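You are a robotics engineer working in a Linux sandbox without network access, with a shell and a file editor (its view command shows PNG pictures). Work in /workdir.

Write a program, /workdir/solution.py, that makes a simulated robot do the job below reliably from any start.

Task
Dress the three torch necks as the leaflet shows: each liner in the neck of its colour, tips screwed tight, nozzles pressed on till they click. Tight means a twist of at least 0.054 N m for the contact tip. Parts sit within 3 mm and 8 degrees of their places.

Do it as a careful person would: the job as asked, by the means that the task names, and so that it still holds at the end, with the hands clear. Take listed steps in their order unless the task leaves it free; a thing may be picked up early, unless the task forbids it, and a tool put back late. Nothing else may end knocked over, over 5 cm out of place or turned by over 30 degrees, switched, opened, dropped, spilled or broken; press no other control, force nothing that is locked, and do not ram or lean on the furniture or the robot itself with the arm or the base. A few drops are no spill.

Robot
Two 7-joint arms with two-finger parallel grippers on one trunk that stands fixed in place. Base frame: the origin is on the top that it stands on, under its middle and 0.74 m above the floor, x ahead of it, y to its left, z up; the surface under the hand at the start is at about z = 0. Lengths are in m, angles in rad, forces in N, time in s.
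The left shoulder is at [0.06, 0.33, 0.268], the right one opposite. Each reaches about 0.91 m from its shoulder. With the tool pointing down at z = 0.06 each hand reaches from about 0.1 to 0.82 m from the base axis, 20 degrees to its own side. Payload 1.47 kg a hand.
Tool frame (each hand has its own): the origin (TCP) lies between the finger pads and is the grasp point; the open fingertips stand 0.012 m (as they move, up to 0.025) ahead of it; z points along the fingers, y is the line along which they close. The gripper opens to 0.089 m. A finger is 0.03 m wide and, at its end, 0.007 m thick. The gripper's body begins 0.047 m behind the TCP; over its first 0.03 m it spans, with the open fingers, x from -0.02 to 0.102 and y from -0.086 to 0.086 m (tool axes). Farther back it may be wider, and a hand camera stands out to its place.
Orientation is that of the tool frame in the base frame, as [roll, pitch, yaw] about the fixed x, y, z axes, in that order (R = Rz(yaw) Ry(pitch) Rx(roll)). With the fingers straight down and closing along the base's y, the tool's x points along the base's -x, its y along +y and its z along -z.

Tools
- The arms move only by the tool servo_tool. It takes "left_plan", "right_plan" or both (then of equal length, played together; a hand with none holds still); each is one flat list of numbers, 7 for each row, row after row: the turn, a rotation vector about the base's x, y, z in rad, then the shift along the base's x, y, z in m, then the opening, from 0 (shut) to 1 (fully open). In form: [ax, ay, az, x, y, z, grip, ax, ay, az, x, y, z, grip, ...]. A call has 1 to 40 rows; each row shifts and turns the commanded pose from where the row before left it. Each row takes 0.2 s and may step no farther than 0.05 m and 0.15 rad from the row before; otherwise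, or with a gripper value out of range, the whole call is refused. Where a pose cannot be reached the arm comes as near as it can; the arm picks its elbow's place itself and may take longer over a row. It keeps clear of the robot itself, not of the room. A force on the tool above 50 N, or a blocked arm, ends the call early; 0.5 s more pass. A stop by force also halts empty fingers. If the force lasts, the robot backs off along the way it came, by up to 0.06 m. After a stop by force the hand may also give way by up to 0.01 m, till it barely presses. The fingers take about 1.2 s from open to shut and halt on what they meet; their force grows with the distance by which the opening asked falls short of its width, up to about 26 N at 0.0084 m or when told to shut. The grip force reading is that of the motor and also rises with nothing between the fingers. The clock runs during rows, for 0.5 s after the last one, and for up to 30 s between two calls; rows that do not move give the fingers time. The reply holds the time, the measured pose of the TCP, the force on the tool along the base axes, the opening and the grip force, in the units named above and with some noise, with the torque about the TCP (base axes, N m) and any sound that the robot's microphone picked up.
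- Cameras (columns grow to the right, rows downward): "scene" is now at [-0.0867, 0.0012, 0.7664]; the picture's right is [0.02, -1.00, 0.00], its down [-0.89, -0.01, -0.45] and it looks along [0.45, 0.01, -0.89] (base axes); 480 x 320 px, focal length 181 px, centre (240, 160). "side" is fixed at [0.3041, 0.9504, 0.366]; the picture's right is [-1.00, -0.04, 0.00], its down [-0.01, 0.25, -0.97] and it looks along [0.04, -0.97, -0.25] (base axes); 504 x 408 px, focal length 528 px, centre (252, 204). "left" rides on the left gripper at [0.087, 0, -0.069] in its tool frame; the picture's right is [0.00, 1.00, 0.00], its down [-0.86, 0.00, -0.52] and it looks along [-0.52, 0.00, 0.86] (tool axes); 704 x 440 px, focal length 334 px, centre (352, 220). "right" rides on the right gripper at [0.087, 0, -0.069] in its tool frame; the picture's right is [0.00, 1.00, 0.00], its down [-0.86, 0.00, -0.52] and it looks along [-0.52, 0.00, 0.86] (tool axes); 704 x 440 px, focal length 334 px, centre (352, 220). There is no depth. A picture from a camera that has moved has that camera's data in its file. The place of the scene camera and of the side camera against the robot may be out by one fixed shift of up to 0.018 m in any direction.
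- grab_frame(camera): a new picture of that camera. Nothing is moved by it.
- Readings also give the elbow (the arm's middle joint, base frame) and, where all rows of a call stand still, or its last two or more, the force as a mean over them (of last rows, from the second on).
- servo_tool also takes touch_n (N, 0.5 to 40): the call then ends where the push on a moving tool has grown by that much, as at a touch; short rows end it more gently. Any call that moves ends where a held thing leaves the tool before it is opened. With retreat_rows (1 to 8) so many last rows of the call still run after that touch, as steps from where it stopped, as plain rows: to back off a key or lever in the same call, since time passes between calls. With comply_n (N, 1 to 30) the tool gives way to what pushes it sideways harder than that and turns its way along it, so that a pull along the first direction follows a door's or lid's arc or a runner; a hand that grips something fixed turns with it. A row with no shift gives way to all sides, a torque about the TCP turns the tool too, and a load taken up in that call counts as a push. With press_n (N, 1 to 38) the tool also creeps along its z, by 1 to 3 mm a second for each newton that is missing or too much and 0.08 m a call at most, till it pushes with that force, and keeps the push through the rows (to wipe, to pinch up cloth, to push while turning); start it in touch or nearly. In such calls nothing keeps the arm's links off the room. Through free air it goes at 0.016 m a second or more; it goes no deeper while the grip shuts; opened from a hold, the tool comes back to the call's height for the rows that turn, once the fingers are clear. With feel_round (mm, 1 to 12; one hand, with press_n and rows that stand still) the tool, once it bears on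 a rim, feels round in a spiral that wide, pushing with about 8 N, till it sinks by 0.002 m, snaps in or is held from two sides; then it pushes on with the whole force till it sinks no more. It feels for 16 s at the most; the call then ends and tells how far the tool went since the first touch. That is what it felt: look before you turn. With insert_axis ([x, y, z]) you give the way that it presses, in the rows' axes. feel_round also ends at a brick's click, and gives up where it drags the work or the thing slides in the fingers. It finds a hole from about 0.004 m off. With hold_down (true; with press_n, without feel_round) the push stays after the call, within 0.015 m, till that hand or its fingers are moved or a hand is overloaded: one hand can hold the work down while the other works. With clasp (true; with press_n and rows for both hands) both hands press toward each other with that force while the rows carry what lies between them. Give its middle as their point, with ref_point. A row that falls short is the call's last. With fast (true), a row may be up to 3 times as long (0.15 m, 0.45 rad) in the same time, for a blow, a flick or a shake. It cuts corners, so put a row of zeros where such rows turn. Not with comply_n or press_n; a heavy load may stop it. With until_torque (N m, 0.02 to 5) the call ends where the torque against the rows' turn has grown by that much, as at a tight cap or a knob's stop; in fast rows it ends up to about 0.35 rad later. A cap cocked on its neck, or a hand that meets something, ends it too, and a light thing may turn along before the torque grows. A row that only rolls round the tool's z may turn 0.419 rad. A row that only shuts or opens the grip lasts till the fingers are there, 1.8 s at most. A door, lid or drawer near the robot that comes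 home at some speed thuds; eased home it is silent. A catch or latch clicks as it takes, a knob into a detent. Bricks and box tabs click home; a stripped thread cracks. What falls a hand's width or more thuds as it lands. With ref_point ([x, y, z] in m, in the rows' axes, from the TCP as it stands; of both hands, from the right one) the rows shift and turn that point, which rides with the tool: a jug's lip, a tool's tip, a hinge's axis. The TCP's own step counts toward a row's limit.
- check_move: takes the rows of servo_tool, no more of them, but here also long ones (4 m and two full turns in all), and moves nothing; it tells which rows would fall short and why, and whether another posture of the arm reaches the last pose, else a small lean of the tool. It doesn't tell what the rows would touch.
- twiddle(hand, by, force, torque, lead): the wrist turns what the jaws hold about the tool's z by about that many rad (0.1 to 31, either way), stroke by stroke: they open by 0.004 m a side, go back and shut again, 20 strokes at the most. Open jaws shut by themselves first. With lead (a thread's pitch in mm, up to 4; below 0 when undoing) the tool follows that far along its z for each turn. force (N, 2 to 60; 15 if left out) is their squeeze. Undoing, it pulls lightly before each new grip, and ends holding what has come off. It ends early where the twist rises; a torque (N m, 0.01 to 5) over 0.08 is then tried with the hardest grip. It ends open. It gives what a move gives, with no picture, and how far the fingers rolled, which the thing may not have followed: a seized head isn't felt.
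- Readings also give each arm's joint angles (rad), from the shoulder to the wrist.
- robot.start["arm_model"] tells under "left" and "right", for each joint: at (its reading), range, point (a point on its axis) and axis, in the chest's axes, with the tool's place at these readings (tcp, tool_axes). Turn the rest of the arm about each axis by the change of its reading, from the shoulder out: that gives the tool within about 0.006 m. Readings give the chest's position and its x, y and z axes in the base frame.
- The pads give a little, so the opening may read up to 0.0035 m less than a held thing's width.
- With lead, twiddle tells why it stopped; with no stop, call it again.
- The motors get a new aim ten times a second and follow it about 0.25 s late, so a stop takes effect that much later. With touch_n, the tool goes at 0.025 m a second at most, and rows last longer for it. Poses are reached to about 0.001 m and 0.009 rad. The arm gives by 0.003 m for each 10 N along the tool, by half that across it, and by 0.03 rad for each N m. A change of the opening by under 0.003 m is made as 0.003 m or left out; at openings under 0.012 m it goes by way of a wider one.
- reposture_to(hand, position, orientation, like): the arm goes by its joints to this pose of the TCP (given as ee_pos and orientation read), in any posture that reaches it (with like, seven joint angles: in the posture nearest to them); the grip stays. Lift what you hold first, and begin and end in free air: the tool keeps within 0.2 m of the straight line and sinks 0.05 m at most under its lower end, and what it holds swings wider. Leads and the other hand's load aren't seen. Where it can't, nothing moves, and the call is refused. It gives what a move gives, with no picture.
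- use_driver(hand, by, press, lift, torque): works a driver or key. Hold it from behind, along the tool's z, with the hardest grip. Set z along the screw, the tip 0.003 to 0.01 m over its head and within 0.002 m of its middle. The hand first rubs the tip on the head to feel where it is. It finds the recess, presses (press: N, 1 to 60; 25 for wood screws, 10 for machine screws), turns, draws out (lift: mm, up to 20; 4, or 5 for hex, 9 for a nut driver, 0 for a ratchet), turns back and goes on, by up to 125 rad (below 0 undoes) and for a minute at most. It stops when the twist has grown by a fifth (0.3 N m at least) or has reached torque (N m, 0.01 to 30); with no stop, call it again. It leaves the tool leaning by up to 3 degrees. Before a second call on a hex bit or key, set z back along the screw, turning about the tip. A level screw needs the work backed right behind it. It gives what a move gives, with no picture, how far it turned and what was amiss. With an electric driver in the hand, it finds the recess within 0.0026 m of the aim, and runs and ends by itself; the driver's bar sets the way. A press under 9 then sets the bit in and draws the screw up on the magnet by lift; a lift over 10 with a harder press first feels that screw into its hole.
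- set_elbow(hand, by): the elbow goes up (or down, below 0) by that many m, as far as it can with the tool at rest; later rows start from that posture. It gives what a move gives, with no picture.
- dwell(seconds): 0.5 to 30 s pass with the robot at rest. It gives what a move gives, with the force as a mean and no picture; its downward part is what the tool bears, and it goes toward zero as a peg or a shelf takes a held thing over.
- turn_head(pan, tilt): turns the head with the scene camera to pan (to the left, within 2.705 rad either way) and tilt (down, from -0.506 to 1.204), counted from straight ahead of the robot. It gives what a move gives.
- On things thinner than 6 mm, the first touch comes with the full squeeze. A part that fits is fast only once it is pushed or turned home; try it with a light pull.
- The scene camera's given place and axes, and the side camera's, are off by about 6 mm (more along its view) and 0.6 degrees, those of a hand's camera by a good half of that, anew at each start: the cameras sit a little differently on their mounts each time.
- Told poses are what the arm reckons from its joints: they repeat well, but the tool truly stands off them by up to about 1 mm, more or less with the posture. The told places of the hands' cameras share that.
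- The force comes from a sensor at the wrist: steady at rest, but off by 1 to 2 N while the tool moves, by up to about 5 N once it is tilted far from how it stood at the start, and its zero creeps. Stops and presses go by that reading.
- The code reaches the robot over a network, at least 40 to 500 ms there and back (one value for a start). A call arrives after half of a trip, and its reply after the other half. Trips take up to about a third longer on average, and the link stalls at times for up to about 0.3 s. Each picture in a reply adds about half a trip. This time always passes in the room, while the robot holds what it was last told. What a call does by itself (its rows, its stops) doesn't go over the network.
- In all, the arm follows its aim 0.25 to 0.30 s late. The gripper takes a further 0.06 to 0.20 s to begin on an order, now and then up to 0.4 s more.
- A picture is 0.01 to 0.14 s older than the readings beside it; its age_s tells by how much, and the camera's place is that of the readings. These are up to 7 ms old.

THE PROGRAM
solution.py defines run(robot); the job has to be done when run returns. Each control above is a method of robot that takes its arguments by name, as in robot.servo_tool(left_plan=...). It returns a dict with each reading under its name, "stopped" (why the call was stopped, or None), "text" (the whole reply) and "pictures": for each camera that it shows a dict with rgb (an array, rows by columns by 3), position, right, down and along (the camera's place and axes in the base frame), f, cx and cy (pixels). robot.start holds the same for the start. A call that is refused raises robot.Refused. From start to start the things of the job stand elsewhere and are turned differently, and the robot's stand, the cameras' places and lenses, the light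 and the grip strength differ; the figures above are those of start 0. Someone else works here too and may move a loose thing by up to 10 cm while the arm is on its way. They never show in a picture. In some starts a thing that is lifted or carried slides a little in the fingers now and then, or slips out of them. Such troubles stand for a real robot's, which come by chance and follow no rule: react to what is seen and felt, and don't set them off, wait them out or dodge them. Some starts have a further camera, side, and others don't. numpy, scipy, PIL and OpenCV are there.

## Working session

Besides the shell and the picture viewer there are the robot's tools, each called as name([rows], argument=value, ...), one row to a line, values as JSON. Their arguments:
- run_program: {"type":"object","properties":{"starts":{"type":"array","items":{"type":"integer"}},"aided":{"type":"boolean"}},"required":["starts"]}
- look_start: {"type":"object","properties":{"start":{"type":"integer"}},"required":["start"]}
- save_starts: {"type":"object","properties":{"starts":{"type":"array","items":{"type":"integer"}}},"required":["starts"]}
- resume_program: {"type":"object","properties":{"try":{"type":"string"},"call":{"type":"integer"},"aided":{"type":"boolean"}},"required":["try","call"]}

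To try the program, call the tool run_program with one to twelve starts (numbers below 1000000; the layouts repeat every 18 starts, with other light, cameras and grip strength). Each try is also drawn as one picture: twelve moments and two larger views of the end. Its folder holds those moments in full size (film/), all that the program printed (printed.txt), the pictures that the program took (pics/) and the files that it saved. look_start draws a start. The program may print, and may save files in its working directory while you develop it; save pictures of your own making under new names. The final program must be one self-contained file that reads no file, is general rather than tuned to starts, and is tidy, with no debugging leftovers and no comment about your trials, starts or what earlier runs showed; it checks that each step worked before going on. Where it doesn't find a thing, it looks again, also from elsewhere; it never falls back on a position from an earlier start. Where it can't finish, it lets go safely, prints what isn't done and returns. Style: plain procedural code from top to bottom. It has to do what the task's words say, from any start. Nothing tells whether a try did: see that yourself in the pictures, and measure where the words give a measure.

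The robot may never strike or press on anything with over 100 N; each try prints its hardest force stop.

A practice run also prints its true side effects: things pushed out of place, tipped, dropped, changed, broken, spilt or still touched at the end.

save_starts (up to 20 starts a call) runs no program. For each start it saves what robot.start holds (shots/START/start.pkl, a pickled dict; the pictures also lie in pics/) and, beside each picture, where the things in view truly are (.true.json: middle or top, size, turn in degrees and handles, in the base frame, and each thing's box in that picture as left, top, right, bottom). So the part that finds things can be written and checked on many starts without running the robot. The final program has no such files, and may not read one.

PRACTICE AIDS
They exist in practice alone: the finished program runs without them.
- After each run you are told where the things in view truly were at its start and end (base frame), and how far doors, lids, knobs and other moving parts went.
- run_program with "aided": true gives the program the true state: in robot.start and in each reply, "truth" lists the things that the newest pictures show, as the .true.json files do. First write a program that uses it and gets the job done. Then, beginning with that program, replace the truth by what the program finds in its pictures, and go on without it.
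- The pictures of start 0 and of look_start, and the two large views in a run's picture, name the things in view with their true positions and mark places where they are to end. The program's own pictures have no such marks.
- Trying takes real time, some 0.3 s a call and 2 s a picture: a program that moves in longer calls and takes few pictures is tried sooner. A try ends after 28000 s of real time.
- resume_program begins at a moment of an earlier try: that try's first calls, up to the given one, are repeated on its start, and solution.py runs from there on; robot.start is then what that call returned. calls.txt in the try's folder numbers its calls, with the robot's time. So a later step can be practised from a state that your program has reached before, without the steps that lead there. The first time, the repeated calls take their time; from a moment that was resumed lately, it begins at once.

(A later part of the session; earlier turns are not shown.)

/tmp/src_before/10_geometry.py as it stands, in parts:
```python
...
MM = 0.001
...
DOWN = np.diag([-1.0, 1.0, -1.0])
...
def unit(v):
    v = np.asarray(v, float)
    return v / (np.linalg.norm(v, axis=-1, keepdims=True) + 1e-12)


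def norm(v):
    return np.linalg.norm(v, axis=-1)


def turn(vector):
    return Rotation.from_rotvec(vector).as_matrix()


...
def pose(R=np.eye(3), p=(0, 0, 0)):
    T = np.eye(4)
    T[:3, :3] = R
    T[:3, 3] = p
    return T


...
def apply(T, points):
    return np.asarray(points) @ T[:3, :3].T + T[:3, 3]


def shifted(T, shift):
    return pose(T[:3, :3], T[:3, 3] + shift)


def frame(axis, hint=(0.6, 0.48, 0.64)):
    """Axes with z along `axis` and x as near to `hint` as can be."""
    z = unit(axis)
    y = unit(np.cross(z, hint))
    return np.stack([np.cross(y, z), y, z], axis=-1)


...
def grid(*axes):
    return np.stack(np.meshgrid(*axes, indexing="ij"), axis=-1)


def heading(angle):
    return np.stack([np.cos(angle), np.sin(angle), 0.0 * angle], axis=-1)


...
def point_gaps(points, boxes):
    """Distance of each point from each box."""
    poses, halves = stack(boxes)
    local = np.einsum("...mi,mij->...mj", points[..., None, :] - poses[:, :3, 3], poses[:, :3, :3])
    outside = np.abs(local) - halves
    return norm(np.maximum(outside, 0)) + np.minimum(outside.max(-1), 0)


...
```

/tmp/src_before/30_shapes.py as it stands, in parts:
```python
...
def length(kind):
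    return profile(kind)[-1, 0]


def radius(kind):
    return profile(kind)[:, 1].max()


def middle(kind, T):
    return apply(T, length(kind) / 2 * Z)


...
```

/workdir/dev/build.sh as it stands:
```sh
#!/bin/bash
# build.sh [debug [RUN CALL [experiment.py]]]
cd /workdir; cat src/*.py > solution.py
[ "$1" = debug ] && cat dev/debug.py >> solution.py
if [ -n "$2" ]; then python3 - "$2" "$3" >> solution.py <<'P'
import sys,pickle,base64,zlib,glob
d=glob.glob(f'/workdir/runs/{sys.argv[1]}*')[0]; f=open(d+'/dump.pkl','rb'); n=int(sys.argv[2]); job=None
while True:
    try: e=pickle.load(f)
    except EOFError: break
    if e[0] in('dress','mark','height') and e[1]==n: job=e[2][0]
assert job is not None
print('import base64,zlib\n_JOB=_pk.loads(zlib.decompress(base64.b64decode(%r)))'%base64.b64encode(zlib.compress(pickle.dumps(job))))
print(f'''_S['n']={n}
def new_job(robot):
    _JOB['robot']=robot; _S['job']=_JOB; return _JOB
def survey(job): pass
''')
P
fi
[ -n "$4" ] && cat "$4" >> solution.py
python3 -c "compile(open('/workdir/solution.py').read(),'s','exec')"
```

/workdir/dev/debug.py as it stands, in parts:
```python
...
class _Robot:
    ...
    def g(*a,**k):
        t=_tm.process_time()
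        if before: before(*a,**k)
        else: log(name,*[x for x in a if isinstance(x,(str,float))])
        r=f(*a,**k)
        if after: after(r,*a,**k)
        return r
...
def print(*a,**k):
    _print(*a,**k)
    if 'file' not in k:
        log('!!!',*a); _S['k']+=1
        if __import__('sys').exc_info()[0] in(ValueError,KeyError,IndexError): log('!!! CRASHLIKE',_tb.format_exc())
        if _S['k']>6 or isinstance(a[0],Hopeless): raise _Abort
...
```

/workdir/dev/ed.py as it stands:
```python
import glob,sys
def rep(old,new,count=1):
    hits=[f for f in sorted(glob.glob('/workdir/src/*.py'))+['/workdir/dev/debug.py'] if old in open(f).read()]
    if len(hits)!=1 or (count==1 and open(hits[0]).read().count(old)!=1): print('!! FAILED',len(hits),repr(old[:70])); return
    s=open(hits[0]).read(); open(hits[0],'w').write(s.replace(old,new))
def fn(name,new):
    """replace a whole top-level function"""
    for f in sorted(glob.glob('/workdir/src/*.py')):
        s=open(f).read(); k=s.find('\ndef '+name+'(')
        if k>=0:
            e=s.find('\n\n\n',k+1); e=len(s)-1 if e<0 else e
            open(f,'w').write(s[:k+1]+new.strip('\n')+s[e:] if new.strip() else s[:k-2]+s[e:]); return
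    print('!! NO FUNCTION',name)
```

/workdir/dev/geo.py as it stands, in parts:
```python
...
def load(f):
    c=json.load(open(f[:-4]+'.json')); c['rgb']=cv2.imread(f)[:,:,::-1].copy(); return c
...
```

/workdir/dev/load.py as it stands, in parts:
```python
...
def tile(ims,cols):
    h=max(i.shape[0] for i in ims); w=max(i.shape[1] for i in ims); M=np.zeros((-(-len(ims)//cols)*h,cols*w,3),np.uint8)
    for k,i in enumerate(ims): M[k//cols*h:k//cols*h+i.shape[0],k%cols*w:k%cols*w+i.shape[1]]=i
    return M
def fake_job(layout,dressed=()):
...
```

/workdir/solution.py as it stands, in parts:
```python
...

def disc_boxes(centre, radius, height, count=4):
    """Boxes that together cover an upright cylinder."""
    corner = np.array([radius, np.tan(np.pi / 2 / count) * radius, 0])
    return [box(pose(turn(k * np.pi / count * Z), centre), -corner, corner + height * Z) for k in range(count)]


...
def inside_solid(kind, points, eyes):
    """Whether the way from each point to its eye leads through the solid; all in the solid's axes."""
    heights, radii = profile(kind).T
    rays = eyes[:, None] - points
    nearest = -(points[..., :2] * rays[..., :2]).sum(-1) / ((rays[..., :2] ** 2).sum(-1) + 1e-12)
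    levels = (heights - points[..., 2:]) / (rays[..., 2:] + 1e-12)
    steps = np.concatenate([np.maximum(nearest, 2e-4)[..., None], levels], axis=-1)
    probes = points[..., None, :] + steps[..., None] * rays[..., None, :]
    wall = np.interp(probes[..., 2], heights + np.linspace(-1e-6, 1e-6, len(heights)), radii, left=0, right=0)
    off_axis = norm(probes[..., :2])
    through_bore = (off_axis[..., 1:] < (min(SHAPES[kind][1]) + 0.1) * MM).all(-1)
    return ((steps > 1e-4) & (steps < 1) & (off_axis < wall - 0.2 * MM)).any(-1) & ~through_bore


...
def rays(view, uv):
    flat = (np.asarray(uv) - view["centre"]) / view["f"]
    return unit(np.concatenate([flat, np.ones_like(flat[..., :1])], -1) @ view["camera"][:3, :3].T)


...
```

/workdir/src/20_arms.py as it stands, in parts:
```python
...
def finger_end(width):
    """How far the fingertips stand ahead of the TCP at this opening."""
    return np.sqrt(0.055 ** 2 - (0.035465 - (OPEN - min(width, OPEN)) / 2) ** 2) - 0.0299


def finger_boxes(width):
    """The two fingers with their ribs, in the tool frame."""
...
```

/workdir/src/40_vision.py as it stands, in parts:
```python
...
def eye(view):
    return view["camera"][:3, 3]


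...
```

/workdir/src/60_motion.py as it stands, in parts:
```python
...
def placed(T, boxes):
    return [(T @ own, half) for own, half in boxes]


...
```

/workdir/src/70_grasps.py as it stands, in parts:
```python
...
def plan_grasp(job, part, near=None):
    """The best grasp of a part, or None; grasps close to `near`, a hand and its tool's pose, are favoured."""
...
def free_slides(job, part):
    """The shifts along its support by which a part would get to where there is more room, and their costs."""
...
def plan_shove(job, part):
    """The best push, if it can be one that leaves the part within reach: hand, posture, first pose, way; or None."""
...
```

```bash
cd /workdir && cat src/85_necks.py src/90_job.py
```

```text
# ---------------------------------------------------------------- work at a neck

# For each kind: how low its foot is taken while held, and how low it must have got to be let go.
DEPTHS = {"liner": (0.099, 0.114), "ring": (0.104, 0.123), "diffuser": (0.106, 0.123),
          "tip": (0.118, 0.1245), "nozzle": (0.108, 0.116)}
# For each kind: the opening at which the fingertips bear on its top, and the push that takes it home.
PUSHES = {"liner": (0.0, 4), "ring": (0.017, 5), "diffuser": (0.0165, 5), "nozzle": (0.005, 17)}
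TIP_TORQUE, TIP_LEAD = 0.09, 1.0
# How far arm and fingers give along the tool for each newton.
GIVE = 0.6 * MM


def family(kind):
    return kind.split()[-1]


def neck_solids(job, colour):
    """A neck and what it wears, as (kind, pose)."""
    T = pose(p=job["necks"][colour])
    return [("collar", T), ("stem", T)] + [(kind, shifted(T, SEATS[kind] * Z)) for kind in job["dressed"][colour]]


def neck_top(job, colour):
    return max(T[2, 3] + length(kind) for kind, T in neck_solids(job, colour))


def foot_of(job, hand):
    return apply(tool_pose(job, hand), job["held"][hand]["pose"][:3, 3]) + job["bias"][hand]


def register(job, view, colour, screens, anew=True):
    """Shift the view's camera across its line of sight till the neck lies where the picture shows it.

    That gives the hand's bias: how far it truly stands from where it reads. Unless `anew`, a known one is kept.
    """
    hand, solids = view["hand"], neck_solids(job, colour)
    spread, reaches, kept = 2 * MM, (5, 3, 2, 1.5), hand in job["bias"] and not anew
    if kept:
        view["camera"], spread, reaches = shifted(view["camera"], job["bias"][hand]), 0.4 * MM, (2, 1.5)
    across = frame(job["necks"][colour] + 0.11 * Z - eye(view))[:, :2]
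    items = [(view, solid_edges(kind, [solid for solid in solids if solid[0] != kind] + screens),
              lambda x, T=T: shifted(T, across @ x)) for kind, T in solids]
    view["camera"] = shifted(view["camera"], -across @ fit_edges(items, [spread, spread], reaches)[0])
    if not kept:
        job["bias"][hand] = (view["camera"] @ inverse(job["mounts"][hand]) - tool_pose(job, hand))[:3, 3]
    return view


def bring_to_neck(job, hand, kind, colour):
    """Set the hand over the neck, with the part or to work on it, and the other hand's camera where it sees both."""
    spotter, neck, width = other(hand), job["necks"][colour], 2 * radius(kind)
    U = job["held"][hand]["pose"] if job["held"][hand] else inverse(tool_at(DOWN, BARE[kind] * Z, 0, 0, width))
    low, high = DEPTHS[family(kind)][0], neck_top(job, colour) + 0.02 + length(kind) * (not job["held"][hand])
    targets = np.array([pose(turn(yaw * Z), neck + low * Z) @ inverse(U) for yaw in np.arange(0, 6.2, np.pi / 12)])
    job["bias"] = {}
    park(job, spotter)
    postures, costs = rate_poses(job, hand, targets, 0.5 + 0.5 * targets[:, 0, 0], (high - low) * Z,
                                 gripper_boxes(width + 0.012), room_boxes(job, neck=colour), arm_body(job, spotter))
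    go_to_best(job, hand, np.array([shifted(T, (high - low) * Z) for T in targets]), postures, costs)
    tool = tool_pose(job, hand)
    bare = apply(tool @ U, np.linspace(0.05, 0.6, 8)[:, None] * length(kind) * Z)[:8 * bool(job["held"][hand])]
    boxes, centres, radii = arm_body(job, hand)
    sweep = placed(shifted(tool, (low - high) * Z), gripper_boxes(width + 0.012))[6:]
    if kind == "tip":
        sweep += disc_boxes(neck + 0.21 * Z, 0.11, 0.1)
    sight = unit(apply(tool, CAMERA[:3, 3]) - bare.mean(0)) if len(bare) else Z

    def liking(sights):
        return 5 * ramp(sights @ sight, 0.2, 0.9) + 5 * ("liner" in kind) * ramp(np.abs(sights @ tool[:3, 1]), 0.7, 0.2)

    probes = np.vstack([bare, neck + np.outer([0.09, 0.1, 0.11, 0.12], Z)])
    go_to_best(job, spotter, *rate_looks(job, spotter, probes, (0.3, 0.15, 0.5), (0.23, 0.27, 0.31), liking,
                                         (boxes[:12], centres, radii), colour, sweep))
    set_grip(job, spotter, OPEN)


def line_up(job, hand, colour):
    """Stand the held part on the neck's axis, a little above it."""
    held = job["held"][hand]
    kind = held["kind"]
    for _ in range(3):
        screens = [(kind, tool_pose(job, hand) @ held["pose"])]
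        gauge(job, hand, [register(job, look(job, name, colour), colour, screens) for name in HANDS])
        goal = job["necks"][colour] + (neck_top(job, colour) + 5 * MM) * Z - job["bias"][hand]
        T = job["aim"][hand] @ held["pose"]
        target = pose(swing(T[:3, 2], Z) @ T[:3, :3], goal) @ inverse(held["pose"])
        boxes = room_boxes(job, neck=colour) + arm_body(job, other(hand))[0]
        if box_gaps(target[None], hand_boxes(job, hand), boxes)[0] < 2 * MM or not can_move(job, hand, target):
            raise Trouble(f"the {kind} has turned in the fingers")
        move(job, hand, target, 0.005, touch_n=5)
        if norm((T[:3, 3] - goal) * [1, 1, 0.3]) < 1.5 * MM and T[2, 2] > np.cos(0.05):
            break
    settle(job, hand, held["pose"][:3, 3], goal)


def press(job, hand, force, **options):
    """Push straight down with this force."""
    call(job, "servo_tool", **{hand + "_plan": [0, 0, 0, 0, 0, 0, job["grip"][hand]] * 5}, press_n=force, **options)
    job["aim"][hand] = tool_pose(job, hand)


def bear_down(job, hand, force):
    """Go down step by step till a click or this force, making up for the way the arm swerves under the load."""
    begin, idle = tool_pose(job, hand)[:3, 3], job["reading"][hand + "_ft_force"][2]
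    for _ in range(24):
        if job["clicked"] or job["reading"][hand + "_ft_force"][2] - idle > force:
            break
        swerve = (tool_pose(job, hand)[:3, 3] - begin) * [1, 1, 0]
        move_by(job, hand, -2 * MM * Z - swerve, 0.001, touch_n=15)


def lower(job, hand, colour, depth, enough):
    """Lower the held part toward the depth, feeling for the way where it bears on a rim; whether it is on the neck."""
    for _ in range(2):
        if foot_of(job, hand)[2] > enough:
            move_by(job, hand, (depth - foot_of(job, hand)[2]) * Z, 0.0015, touch_n=3)
        if foot_of(job, hand)[2] > enough:
            press(job, hand, 8, feel_round=3)
        if norm((foot_of(job, hand) - job["necks"][colour])[:2]) > 4.5 * MM:
            return False
    return foot_of(job, hand)[2] < enough


def set_on(job, hand, colour):
    """Put the held part onto the neck and let go of it."""
    kind = job["held"][hand]["kind"]
    for _ in range(3):
        line_up(job, hand, colour)
        if lower(job, hand, colour, *DEPTHS[family(kind)]):
            if kind == "tip":
                press(job, hand, 6)
            let_go(job, hand)
            return
        move_by(job, hand, (neck_top(job, colour) + 5 * MM - foot_of(job, hand)[2]) * Z, 0.005)
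    raise Trouble(f"the {kind} doesn't go onto the {colour} neck")


def upright_lift(job, kind, colour, views):
    """How far above its seat the views show the part upright on this neck, and the fit."""
    covers, seat = neck_solids(job, colour), pose(p=job["necks"][colour] + SEATS[kind] * Z)
    shifts = grid([0, -0.7, 0.7], [0, -0.7, 0.7], np.arange(-1, 30, 0.5)).reshape(-1, 3) * MM
    rows = as_row(kind, seat) + np.pad(shifts, ((0, 0), (0, 3)))
    fits = joint_fit(views, kind, rows, False, covers)
    first = shifts[fits.argmax()]
    # The brass stem under a tip would pass for its foot, so only its upper edges count.
    above, reaches = (BARE[kind], (5, 3.5, 2.5, 1.5)) if kind == "tip" else (-np.inf, (2.5, 2, 1.5))
    items = [(view, solid_edges(kind, covers, above), lambda x: shifted(seat, first + x)) for view in views]
    return first[2] + fit_edges(items, [0.5 * MM, 0.5 * MM, 0.6 * reaches[0] * MM], reaches)[0][2], fits.max()


def leaning_lift(job, kind, colour, views):
    """How far above its seat the views show the part on this neck, leaning a little any way, and the fit."""
    covers, seat = neck_solids(job, colour), job["necks"][colour] + SEATS[kind] * Z

    def score(xs):
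        axes = unit(np.pad(xs[:, 3:], ((0, 0), (0, 1)), constant_values=1))
        rows = np.hstack([seat + xs[:, :3] + axes * length(kind) / 2, axes])
        astray = ramp(norm(xs[:, :2]), 2 * MM, 6 * MM) + ramp(xs[:, 2], 0, -4 * MM) + ramp(norm(xs[:, 3:]), 0.25, 0.5)
        return joint_fit(views, kind, rows, False, covers) - astray

    leans = np.linspace(-0.2, 0.2, 9)
    starts = grid([0], [0], np.arange(0, 0.02, 0.002), leans, leans).reshape(-1, 5)
    x, fit = climb(score, starts, np.array([1 * MM, 1 * MM, 1 * MM, 0.03, 0.03]), 5, 120)
    return x[2], fit


def height_on_neck(job, kind, colour, views):
    """How far the part stands above its seat on this neck, or None where the views don't show it there."""
    if kind != "nozzle":
        lift, fit = upright_lift(job, kind, colour, views)
        if fit > 0.37:
            return lift
    lift, fit = leaning_lift(job, kind, colour, views)
    return lift if fit > (0.38 if kind == "nozzle" else 0.45) else None


def inspect(job, hand, kind, colour):
    """Draw the hand up from the neck and see how far the part stands above its seat; None if it isn't there."""
    T = tool_pose(job, hand)
    move_by(job, hand, max(0.0, SEATS[kind] + length(kind) + 0.06 - T[2, 3]) * Z, 0.012)
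    screens = [(kind, pose(p=job["necks"][colour] + (SEATS[kind] + k) * Z))
               for k in (0, 0.01, 0.02) if "liner" not in kind]
    # A nozzle hides most of its neck, which leaves too little to place the cameras by anew.
    views = [register(job, look(job, name, colour), colour, screens, kind != "nozzle") for name in HANDS]
    return height_on_neck(job, kind, colour, views)


def stand_over(job, hand, colour, height, width):
    """Set the empty hand upright on the neck's axis, its fingertips at this height."""
    R = job["aim"][hand][:3, :3]
    goal = job["necks"][colour] + (height + finger_end(width)) * Z - job["bias"][hand]
    move(job, hand, pose(swing(R[:, 2], -Z) @ R, goal), 0.005, touch_n=6)
    settle(job, hand, finger_end(width) * Z, goal - finger_end(width) * Z)


def push_home(job, hand, kind, colour, lift, attempt):
    """Push a part down to its seat with the fingertips, harder with each attempt."""
    width, force = PUSHES[family(kind)]
    stand_over(job, hand, colour, SEATS[kind] + length(kind) + lift + 0.012, width)
    set_grip(job, hand, width)
    move_by(job, hand, -(lift + 0.014) * Z, 0.002, touch_n=3)
    bear_down(job, hand, force * min(1 + 0.5 * attempt, 2))
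    move_by(job, hand, 0.035 * Z, 0.008)
    set_grip(job, hand, 0.04)


def screw_tight(job, hand, colour, lift):
    """Turn the tip down its thread till the wrist feels the twist; whether it did."""
    set_grip(job, hand, 0.024)
    stand_over(job, hand, colour, SEATS["tip"] + length("tip") + lift + 5 * MM, 0.012)
    stand_over(job, hand, colour, SEATS["tip"] + BARE["tip"] + lift, 0.012)
    for _ in range(3):
        text = call(job, "twiddle", hand=hand, by=28, lead=TIP_LEAD, torque=TIP_TORQUE)["text"]
        job["aim"][hand] = tool_pose(job, hand)
        if "stopped" in text:
            break
    set_grip(job, hand, 0.03)
    return "rose to the torque" in text


def finish(job, hand, kind, colour):
    """Bring a part that was let go on a neck to its seat and see that it is there; False if it isn't on the neck."""
    fast = {"tip": False, "nozzle": job["clicked"]}.get(kind, True)
    for attempt, play in enumerate(np.array([2, 2, 2.5, 3, 3]) * MM):
        lift = inspect(job, hand, kind, colour)
        if lift is None or (lift < play and fast):
            return lift is not None or (kind == "nozzle" and job["clicked"])
        if kind == "tip":
            fast = screw_tight(job, hand, colour, lift)
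        else:
            push_home(job, hand, kind, colour, lift, attempt)
            fast = fast or job["clicked"] or attempt > 1
    raise Hopeless(f"the {kind} doesn't go home on the {colour} neck")


# ---------------------------------------------------------------- the job

def holder(job):
    return next((hand for hand in HANDS if job["held"][hand]), None)


def fetch(job, kind):
    """Get a part of this kind into a hand that holds it by its top; that hand."""
    for _ in range(5):
        if not holder(job):
            pick(job, kind)
        hand = holder(job)
        held = job["held"][hand]
        if held["use"] == "shift" or held["troubles"] > 2:
            put_down(job, hand)
        elif held["use"] == "pass":
            pass_over(job, hand)
        else:
            return hand
    raise Trouble(f"the {kind} still lies awkwardly")


def take_note(job, trouble):
    """Shun the postures in which a trouble came up, and count it against the hold on the part."""
    print(f"{trouble}; trying again")
    if not isinstance(trouble, Slip):
        for hand, goal in job["goal"].items():
            job["failed"][hand].append(goal)
    if holder(job):
        job["held"][holder(job)]["troubles"] += 1


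def untangle(job):
    """Take the empty hands away, first the one that is the farthest over on the other's side."""
    for hand in sorted(HANDS, key=lambda hand: tool_pose(job, hand)[1, 3] * job["arms"][hand]["foot"][1]):
        with suppress(Trouble):
            if not job["held"][hand]:
                park(job, hand)


def dress(job, kind, colour):
    """Put one part onto one neck, beginning anew from wherever a trouble leaves things.

    Where a part may be on the neck already, the neck is checked as often as `doubts` says before another is fetched.
    """
    job["failed"], job["clicked"], doubts, hand = {hand: [] for hand in HANDS}, False, 0, None
    for _ in range(20):
        try:
            if doubts and not holder(job):
                hand = other(hand)
                bring_to_neck(job, hand, kind, colour)
            else:
                hand, doubts = fetch(job, kind), 1
                bring_to_neck(job, hand, kind, colour)
                doubts = 2
                set_on(job, hand, colour)
            if finish(job, hand, kind, colour):
                job["dressed"][colour].append(kind)
                return
            print(f"the {kind} isn't to be seen on the {colour} neck")
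            doubts -= 1
            if doubts:
                note_loss(job, kind, job["necks"][colour])
        except SETBACKS as trouble:
            take_note(job, trouble)
            make_safe(job)
            if len(job["failed"]["left"]) > 1 and not isinstance(trouble, Slip):
                untangle(job)
    raise Hopeless(f"the {kind} for the {colour} neck gave too much trouble")


def let_go_safely(job):
    """Put down whatever is held, and take both hands away."""
    for hand in HANDS * 2:
        try:
            make_safe(job)
            if job["held"][hand]:
                put_down(job, hand)
            park(job, hand)
        except SETBACKS as trouble:
            print(trouble)


def new_job(robot):
    """All that is known at the start; till the table is seen, the room above it counts as taken."""
    arms = {hand: arm_model(robot.start, hand) for hand in HANDS}
    job = {"robot": robot, "reading": robot.start, "arms": arms, "stand": stand_boxes(arms),
           "park": {hand: park_posture(arms[hand]) for hand in HANDS},
           "furniture": [box(np.eye(4), [x, -1, 0], [1, 1, z]) for x, z in ((0.2, 0.18), (0.48, 0.28), (0.62, 1.5))],
           "block": None, "plate": None, "ledges": [], "necks": {},
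           "dressed": {colour: [] for colour in NECK_COLOURS}, "clicked": False,
           "parts": [], "lost": [], "tours": {}, "scans": 0,
           "held": dict.fromkeys(HANDS), "grip": dict.fromkeys(HANDS, 1.0),
           "goal": {}, "failed": {hand: [] for hand in HANDS},
           "ahead": {hand: [] for hand in HANDS}, "mounts": {}, "tints": {}, "bias": {},
           "random": np.random.default_rng(0)}
    job["aim"] = {hand: tool_pose(job, hand) for hand in HANDS}
    return job


def run(robot):
    job = new_job(robot)
    steps = {colour: [colour + " liner", "ring", "diffuser", "tip", "nozzle"] for colour in NECK_COLOURS}
    for _ in range(2):
        try:
            survey(job)
            break
        except SETBACKS as trouble:
            print(trouble)
            make_safe(job)
    for step, colour in product(range(5), job["necks"]):
        if len(job["dressed"][colour]) == step:
            try:
                dress(job, steps[colour][step], colour)
            except Hopeless as reason:
                print(reason)
                let_go_safely(job)
    let_go_safely(job)
    missing = [f"{kind} on the {colour} neck"
               for colour in steps for kind in steps[colour] if kind not in job["dressed"][colour]]
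    print("Not done: " + ", ".join(missing) if missing else "All three necks are dressed.")
```

```bash
cd /workdir && cat > dev/e.py <<'EOF'
exec(open('/workdir/dev/ed.py').read())
fn('shove_options','''
def shove_options(job, part, count=40000):
    """Random ways to lead a point of the shut fingertips through a part: the tool's first poses, its ways, costs."""
    kind, T, random = part["kind"], part["pose"], job["random"]
    slides, costs = free_slides(job, part)
    picks, leans, offsets = random.integers(len(slides), size=count), random.random(count), random.uniform(-1, 1, count)
    along = unit(slides[picks])
    yaws = np.arctan2(along[:, 1], along[:, 0]) + random.integers(4, size=count) * np.pi / 2
    axes = turn(leans[:, None] * heading(2 * np.pi * random.random(count))) @ turn(np.outer(yaws, Z)) @ DOWN
    corners = grid([-0.016, 0.016], [-0.007, 0.007], [0]).reshape(-1, 3) @ axes.transpose(0, 2, 1)
    contacts = np.einsum("nij,nj->ni", axes, np.clip(random.uniform(-2, 2, (count, 3)), -1, 1) * [0.013, 0.005, 0])
    ahead = np.einsum("nki,ni->nk", corners - contacts[:, None], along).max(1)
    lengthwise = np.abs(along @ T[:3, 2])
    behind = lengthwise * length(kind) / 2 + np.sqrt(1 - lengthwise ** 2) * radius(kind) + 4 * MM
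    depths = min(radius(kind), length(kind) / 2) * random.uniform(-0.2, 0.6, count)
    tools = np.tile(np.eye(4), (count, 1, 1))
    tools[:, :3, :3] = axes
    tools[:, :3, 3] = (middle(kind, T) + 0.7 * radius(kind) * offsets[:, None] * np.cross(Z, along) - np.outer(depths, Z)
                       - (ahead + behind)[:, None] * along - contacts - finger_end(0) * axes[:, :, 2])
    return tools, slides[picks] + 4 * MM * along, costs[picks] + 2 * leans + 2 * offsets ** 2 + 100 * ahead
''')
EOF
python3 dev/e.py; grep -n "shove" dev/debug.py dev/*.py | head; for r in runs/037_*; do echo $r; grep -n "@@ FAILED\|shove" $r/log.txt | cut -c1-220 | head -12; done
```

```text
dev/debug.py:73:_wrap('plan_shove',lambda s,job,part:log('   shove',part['kind'],_mm(middle(part['kind'],part['pose'])),s and (s[0],_mm(s[3],0),s[2][:3,2].round(2))),_nop)
dev/debug.py:73:_wrap('plan_shove',lambda s,job,part:log('   shove',part['kind'],_mm(middle(part['kind'],part['pose'])),s and (s[0],_mm(s[3],0),s[2][:3,2].round(2))),_nop)
dev/e.py:2:fn('shove_options','''
dev/e.py:3:def shove_options(job, part, count=40000):
dev/t.py:10:    try: s=plan_shove(job,part)
dev/t.py:13:    print(lay,kind,c,'grasp',g and round(g['cost'],1),'shove',s and (s[0],(s[3]*1e3).round(),s[2][:3,2].round(2),s[2][:3,1].round(1)),'then',g2 and round(g2['cost'],1),round(t1-t,1),round(t2-t1,1),flush=True)
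runs/037_start0
100:   shove yellow liner [406.2 150.2   2.5] ('right', array([ 0., 29.,  0.]), array([-0.48, -0.14, -0.87]))
155:   shove yellow liner [406.2 150.1   2.5] ('right', array([ 6., 44.,  0.]), array([-0.45,  0.06, -0.89]))
204:   shove yellow liner [406.3 150.4   2.5] ('left', array([ 11., -43.,   0.]), array([-0.51,  0.03, -0.86]))
252:   shove yellow liner [406.4 150.5   2.5] ('left', array([ 0., 44.,  0.]), array([-0.49,  0.32, -0.81]))
280:@@ FAILED yellow liner chaos limit
398:   shove ring [356.7 100.5  40. ] ('left', array([-63.,   8.,   0.]), array([-0.  ,  0.06, -1.  ]))
runs/037_start1
557:   shove tip [268.6 -59.2  40.6] ('left', array([-93., -12.,   0.]), array([-0.01, -0.04, -1.  ]))
runs/037_start2
209:   shove blue liner [265.7  38.6  36.5] ('right', array([-64.,   0.,   0.]), array([-0.48, -0.05, -0.88]))
1246:@@ FAILED nozzle chaos search limit
runs/037_start3
585:@@ FAILED diffuser chaos search limit
runs/037_start4
131:   shove red liner [261.  -29.5  36.5] ('right', array([-63.,  -8.,   0.]), array([-0.51, -0.05, -0.86]))
213:   shove red liner [255.2 -18.5  36.5] ('left', array([-44.,  -6.,   0.]), array([-0.33, -0.01, -0.95]))
334:   shove red liner [254.2 -17.8  36.5] ('right', array([-64.,   0.,   0.]), array([-0.56,  0.1 , -0.82]))
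392:@@ FAILED red liner chaos search limit
557:   shove ring [270.9 -47.   40. ] ('left', array([ 93., -12.,   0.]), array([-0.35,  0.12, -0.93]))
958:@@ FAILED diffuser chaos search limit
1022:   shove tip [422.5 -44.2   6.6] ('left', array([ -8., -63.,   0.]), array([ 0.53,  0.18, -0.83]))
1080:   shove tip [422.8 -44.4   6.6] ('left', array([ -4., -29.,   0.]), array([ 0.22,  0.08, -0.97]))
1142:   shove tip [421.9 -44.8   6.6] ('right', array([-8., 63.,  0.]), array([ 0.41, -0.33, -0.85]))
1204:   shove tip [422.2 -45.    6.6] ('left', array([-24., -91.,   0.]), array([ 0.32,  0.19, -0.93]))
1236:@@ FAILED tip chaos limit
runs/037_start5
128:   shove yellow liner [360.5 -97.1  36.5] ('right', array([ 62., -17.,   0.]), array([-0.6 ,  0.1 , -0.79]))
194:   shove yellow liner [ 373.4 -107.3   36.5] ('left', array([63., -8.,  0.]), array([-0.41, -0.02, -0.91]))
309:   shove yellow liner [ 335.3 -189.1    2.5] ('right', array([-64.,   0.,   0.]), array([-0.31,  0.62, -0.71]))
373:   shove yellow liner [ 335.6 -189.     2.5] ('right', array([-64.,   0.,   0.]), array([ 0.04,  0.72, -0.69]))
445:   shove yellow liner [ 335.5 -188.9    2.5] ('right', array([ 87., -36.,   0.]), array([-0.19,  0.55, -0.81]))
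521:@@ FAILED yellow liner chaos limit
1923:@@ FAILED diffuser no diffuser is to be found
runs/037_start6
345:   shove blue liner [355.6 -60.    2.5] ('right', array([ 8., 63.,  0.]), array([-0.55, -0.24, -0.8 ]))
400:@@ FAILED blue liner chaos search limit
runs/037_start7
348:   shove ring [313.  -40.3  40. ] ('left', array([93., 12.,  0.]), array([-0.41, -0.06, -0.91]))
376:   shove ring [313.  -40.3  40. ] ('right', array([ 93., -12.,   0.]), array([-0.38, -0.03, -0.93]))
```

```bash
cd /workdir && cat > dev/t.py <<'EOF'
exec(open('/workdir/dev/load.py').read())
cases=[(0,'yellow liner',[406.2,150.2,2.5],np.pi/2),(4,'tip',[422.5,-44.2,6.6],np.pi/2),(5,'yellow liner',[335.3,-189.1,2.5],0),(6,'blue liner',[355.6,-60,2.5],np.pi/2),(7,'ring',[313,-40.3,40],None),(4,'red liner',[255.2,-18.5,36.5],1.0)]
for lay,kind,c,yaw in cases:
    job=fake_job(lay); c=np.array(c)*MM
    a=Z if yaw is None else heading(yaw)
    part={'kind':kind,'pose':pose(frame(a,X if a[2] else Z),c-a*length(kind)/2),'fit':1}
    job['parts']=[p for p in job['parts'] if norm(middle(p['kind'],p['pose'])-c)>.03]+[part]
    t=time.time(); g=plan_grasp(job,part); t1=time.time()
    try: s=plan_shove(job,part)
    except ValueError as e: s=None; print(e)
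    t2=time.time(); ov=None
    if s:
        P=apply(part['pose'],np.outer(np.linspace(0,length(kind),20),Z))
        ov=min(point_gaps(P,placed(shifted(s[2],k*s[3]),finger_boxes(0))).min() for k in np.linspace(0,1,30))*1e3
        ov0=point_gaps(P,placed(s[2],finger_boxes(0))).min()*1e3
    print(lay,kind,'rel',((c-job['necks']['red'])*1e3).round(),'grasp',g and round(g['cost'],1),'shove',s and (s[0],(s[3]*1e3).round(),s[2][:3,2].round(2),s[2][:3,1].round(1),'axis gap',round(ov,1),'start',round(ov0,1)),round(t1-t,1),round(t2-t1,1),flush=True)
EOF
OMP_NUM_THREADS=1 python3 dev/t.py
```

```text
0 yellow liner rel [ 66. 100.   2.] grasp None shove ('right', array([ -4., -29.,   0.]), array([ 0.02,  0.05, -1.  ]), array([-0.1, -1. , -0.1]), 'axis gap', np.float64(-0.3), 'start', np.float64(4.5)) 3.5 16.1
4 tip rel [182. -44.   7.] grasp None shove ('left', array([ -8., -63.,   0.]), array([ 0.12,  0.1 , -0.99]), array([0.1, 1. , 0.1]), 'axis gap', np.float64(0.5), 'start', np.float64(4.9)) 3.8 13.1
5 yellow liner rel [  -5. -139.    2.] grasp 16.2 shove None 2.3 3.5
6 blue liner rel [66. 40.  2.] grasp None shove ('left', array([ -0., -29.,   0.]), array([-0.04,  0.02, -1.  ]), array([-0., -1., -0.]), 'axis gap', np.float64(-0.5), 'start', np.float64(4.0)) 3.4 6.9
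7 ring rel [ 23. -40.  40.] grasp None shove ('right', array([ 87., -36.,   0.]), array([-0.44,  0.19, -0.88]), array([ 0.8, -0.3, -0.5]), 'axis gap', np.float64(-3.4), 'start', np.float64(3.8)) 24.0 4.3
4 red liner rel [ 15. -18.  36.] grasp None shove None 15.9 3.8
```

```bash
cd /workdir && cat > dev/e.py <<'EOF'
exec(open('/workdir/dev/ed.py').read())
rep('''    corners = grid([-0.016, 0.016], [-0.007, 0.007], [0]).reshape(-1, 3) @ axes.transpose(0, 2, 1)
''','''    corners = grid([-0.016, 0.016], [-0.007, 0.007], [0, -1.5 * radius(kind)]).reshape(-1, 3) @ axes.transpose(0, 2, 1)
''')
rep('''    tools[:, :3, 3] = (middle(kind, T) + 0.7 * radius(kind) * offsets[:, None] * np.cross(Z, along) - np.outer(depths, Z)
                       - (ahead + behind)[:, None] * along - contacts - finger_end(0) * axes[:, :, 2])
''','''    tools[:, :3, 3] = (middle(kind, T) + 0.7 * radius(kind) * offsets[:, None] * np.cross(Z, along) - contacts
                       - np.outer(depths, Z) - (ahead + behind)[:, None] * along - finger_end(0) * axes[:, :, 2])
''')
EOF
python3 dev/e.py; OMP_NUM_THREADS=1 python3 dev/t.py; dev/build.sh; python3 dev/unused.py; awk 'length>120' solution.py; dev/build.sh debug
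```

```text
0 yellow liner rel [ 66. 100.   2.] grasp None shove ('right', array([ -4., -29.,   0.]), array([ 0.02,  0.05, -1.  ]), array([-0.1, -1. , -0.1]), 'axis gap', np.float64(-0.3), 'start', np.float64(4.7)) 3.3 15.6
4 tip rel [182. -44.   7.] grasp None shove ('left', array([ -8., -63.,   0.]), array([ 0.12,  0.1 , -0.99]), array([0.1, 1. , 0.1]), 'axis gap', np.float64(0.5), 'start', np.float64(6.1)) 3.5 11.6
5 yellow liner rel [  -5. -139.    2.] grasp 16.2 shove None 2.0 3.1
6 blue liner rel [66. 40.  2.] grasp None shove ('left', array([ -0., -29.,   0.]), array([-0.04,  0.02, -1.  ]), array([-0., -1., -0.]), 'axis gap', np.float64(-0.5), 'start', np.float64(4.1)) 3.0 6.3
7 ring rel [ 23. -40.  40.] grasp None shove ('right', array([94.,  0.,  0.]), array([ 0.  , -0.09, -1.  ]), array([1., 0., 0.]), 'axis gap', np.float64(-3.4), 'start', np.float64(11.2)) 24.1 4.7
4 red liner rel [ 15. -18.  36.] grasp None shove None 18.6 4.1
unused global GIVE
unused global run
shadow swing:a
shadow swing:b
shadow stack:b
shadow box_gaps:a
shadow box_gaps:b
shadow box_hits:a
shadow box_hits:b
shadow link_motions:a
shadow gripper_boxes:a
shadow gripper_boxes:b
shadow disc_boxes:radius
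shadow inside_solid:rays
shadow find_edges:a
shadow find_edges:b
shadow finger_edges:a
shadow finger_edges:b
shadow camera_mount:a
shadow camera_mount:b
shadow likeness:b
shadow grain:a
shadow grain:b
shadow find_necks:a
shadow find_necks:b
shadow room_boxes:b
shadow steps_between:a
shadow steps_between:b
shadow free_way:a
shadow free_way:b
shadow stops_between:a
shadow stops_between:b
shadow follow_route:a
shadow follow_route:b
```

```bash
cd /workdir && cat > dev/e.py <<'EOF'
exec(open('/workdir/dev/ed.py').read())
rep('''# How far arm and fingers give along the tool for each newton.
GIVE = 0.6 * MM
''','')
rep('''def disc_boxes(centre, radius, height, count=4):''','''def disc_boxes(centre, size, height, count=4):''')
rep('''    corner = np.array([radius, np.tan(np.pi / 2 / count) * radius, 0])''','''    corner = np.array([size, np.tan(np.pi / 2 / count) * size, 0])''')
rep('''    rays = eyes[:, None] - points
    nearest = -(points[..., :2] * rays[..., :2]).sum(-1) / ((rays[..., :2] ** 2).sum(-1) + 1e-12)
    levels = (heights - points[..., 2:]) / (rays[..., 2:] + 1e-12)
''','''    ways = eyes[:, None] - points
    nearest = -(points[..., :2] * ways[..., :2]).sum(-1) / ((ways[..., :2] ** 2).sum(-1) + 1e-12)
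    levels = (heights - points[..., 2:]) / (ways[..., 2:] + 1e-12)
''')
rep('''steps[..., None] * rays[..., None, :]''','''steps[..., None] * ways[..., None, :]''')
EOF
python3 dev/e.py; grep -n GIVE dev/debug.py; dev/build.sh; python3 dev/unused.py | grep -v ":[ab]$"; awk 'length>120' solution.py; dev/build.sh debug; cat dev/debug.py | head -60
```

```text
unused global run


# ================================================================ dev only
import pickle as _pk, time as _tm, traceback as _tb
np.set_printoptions(suppress=True,linewidth=220)
_LOG=open('log.txt','w'); _S={'n':0,'truth':[],'k':0}
_T0=_tm.time()
def log(*a): print(*a,file=_LOG,flush=True)
def _mm(v,d=1): return (np.asarray(v)*1000).round(d)
def _kind(n): return n.replace(' wire','') if 'liner' in n else n.split()[-1]
def _near(kind,p):
    T=[t for t in _S['truth'] if _kind(t['name'])==kind]
    if not T: return ''
    t=min(T,key=lambda t:norm(np.array(t['centre'])-p)); return f"| truth d={_mm(np.array(t['centre'])-p)} tilt {t['tilt']} yaw {t['yaw']} z {t['foot_top_z']}"
def _state(job): return {k:v for k,v in job.items() if k!='robot' and k!='reading'}|{'reading':{k:v for k,v in job['reading'].items() if k!='pictures'}}
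def _err(h,r):
    if 'job' not in _S: return ''
    T=tool_pose({'reading':r},h); A=_S['job']['aim'][h]
    return 'e %s %s'%(_mm(T[:3,3]-A[:3,3]),_mm(rotvec(T[:3,:3]@A[:3,:3].T),0))
class _Robot:
    def __init__(s,r): s._r=r; s.start=r.start; s.Refused=r.Refused
    def __getattr__(s,name):
        def f(**kw):
            _S['n']+=1
            try: r=getattr(s._r,name)(**kw)
            except s._r.Refused as e: log(' ',_S['n'],name,'REFUSED',e,*([joints_of(_S['job'],kw['hand']).round(2),np.round(kw['like'],2)] if 'like' in kw else [])); raise
            if 'truth' in r: _S['truth']=r['truth']
            if name=='grab_frame': _S['pic']=r['pictures'][kw['camera']]; log(' ',_S['n'],'pic',kw['camera']); return r
            if name=='check_move':
                if 'fall short' in r['text']: log('  check',r['text'][:300])
                return r
            h=kw.get('hand') or ('left' if 'left_plan' in kw else 'right' if 'right_plan' in kw else _S.get('h','left')); _S['h']=h
            extra=[l[:110].replace(': the force on the tool changed by as much as was asked; the commanded pose is now the measured one',' touch').replace(': the force on the tool changed by as much as was asked; the commanded pose is now',' touch') for l in r['text'].split('\n') if l and not l.startswith(('left_','right_','clock','chest','head','left joints','right joints','hardest press','stops so far'))]
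            opt={k:v for k,v in kw.items() if k in('touch_n','press_n','feel_round','torque','until_torque')}
            log(' ',_S['n'],name[:5],h[0],r['clock'],_mm(r[h+'_ee_pos']),'F',r[h+'_ft_force'],'Tz',r[h+'_ft_torque'][2],'w',r[h+'_grip_width'],opt or '',_err(h,r),
                (np.round(r[h+'_joint angles'],2),np.round(kw.get('like',0),2)) if any('reach' in e or 'block' in e for e in extra) or (name=='reposture_to' and np.abs(np.array(kw['like'])-r[h+'_joint angles']).max()>.15) else '',extra or '')
            return r
        return f
def _wrap(name,after=None,before=None):
    f=globals()[name]
    def g(*a,**k):
        t=_tm.process_time()
        if before: before(*a,**k)
        else: log(name,*[x for x in a if isinstance(x,(str,float))])
        r=f(*a,**k)
        if after: after(r,*a,**k)
        return r
    globals()[name]=g
def _dump(tag,*things):
    def slim(x):
        if isinstance(x,dict) and 'rgb' in x: return {k:v for k,v in x.items() if k in('tool','camera','width','f','centre','hand','boxes','balls','tint','n')}
        if isinstance(x,dict) and 'robot' in x: return _state(x)
        if isinstance(x,list): return [slim(y) for y in x]
        return x
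    with open('dump.pkl','ab') as f: _pk.dump((tag,_S['n'],[slim(x) for x in things],_S['truth']),f)
_nop=lambda *a,**k:None
_wrap('snap',lambda r,*a:r.update(n=_S['n']),_nop)
_wrap('sift',lambda r,views,kind,L:log('   sift %.2f'%r[0],_mm(middle(kind,r[1])),r[1][:3,2].round(2),_near(kind,middle(kind,r[1]))),lambda views,kind,L:_dump('sift',views,kind,L,_S['job']))
_wrap('scan',None,lambda job,kind,spot,count,L:log('scan',_mm(spot,0),count,len(L)))
for _n in('pick','pass_over','put_down','bring_to_neck','set_on','finish','push_home','screw_tight','make_safe','examine'): _wrap(_n)
```

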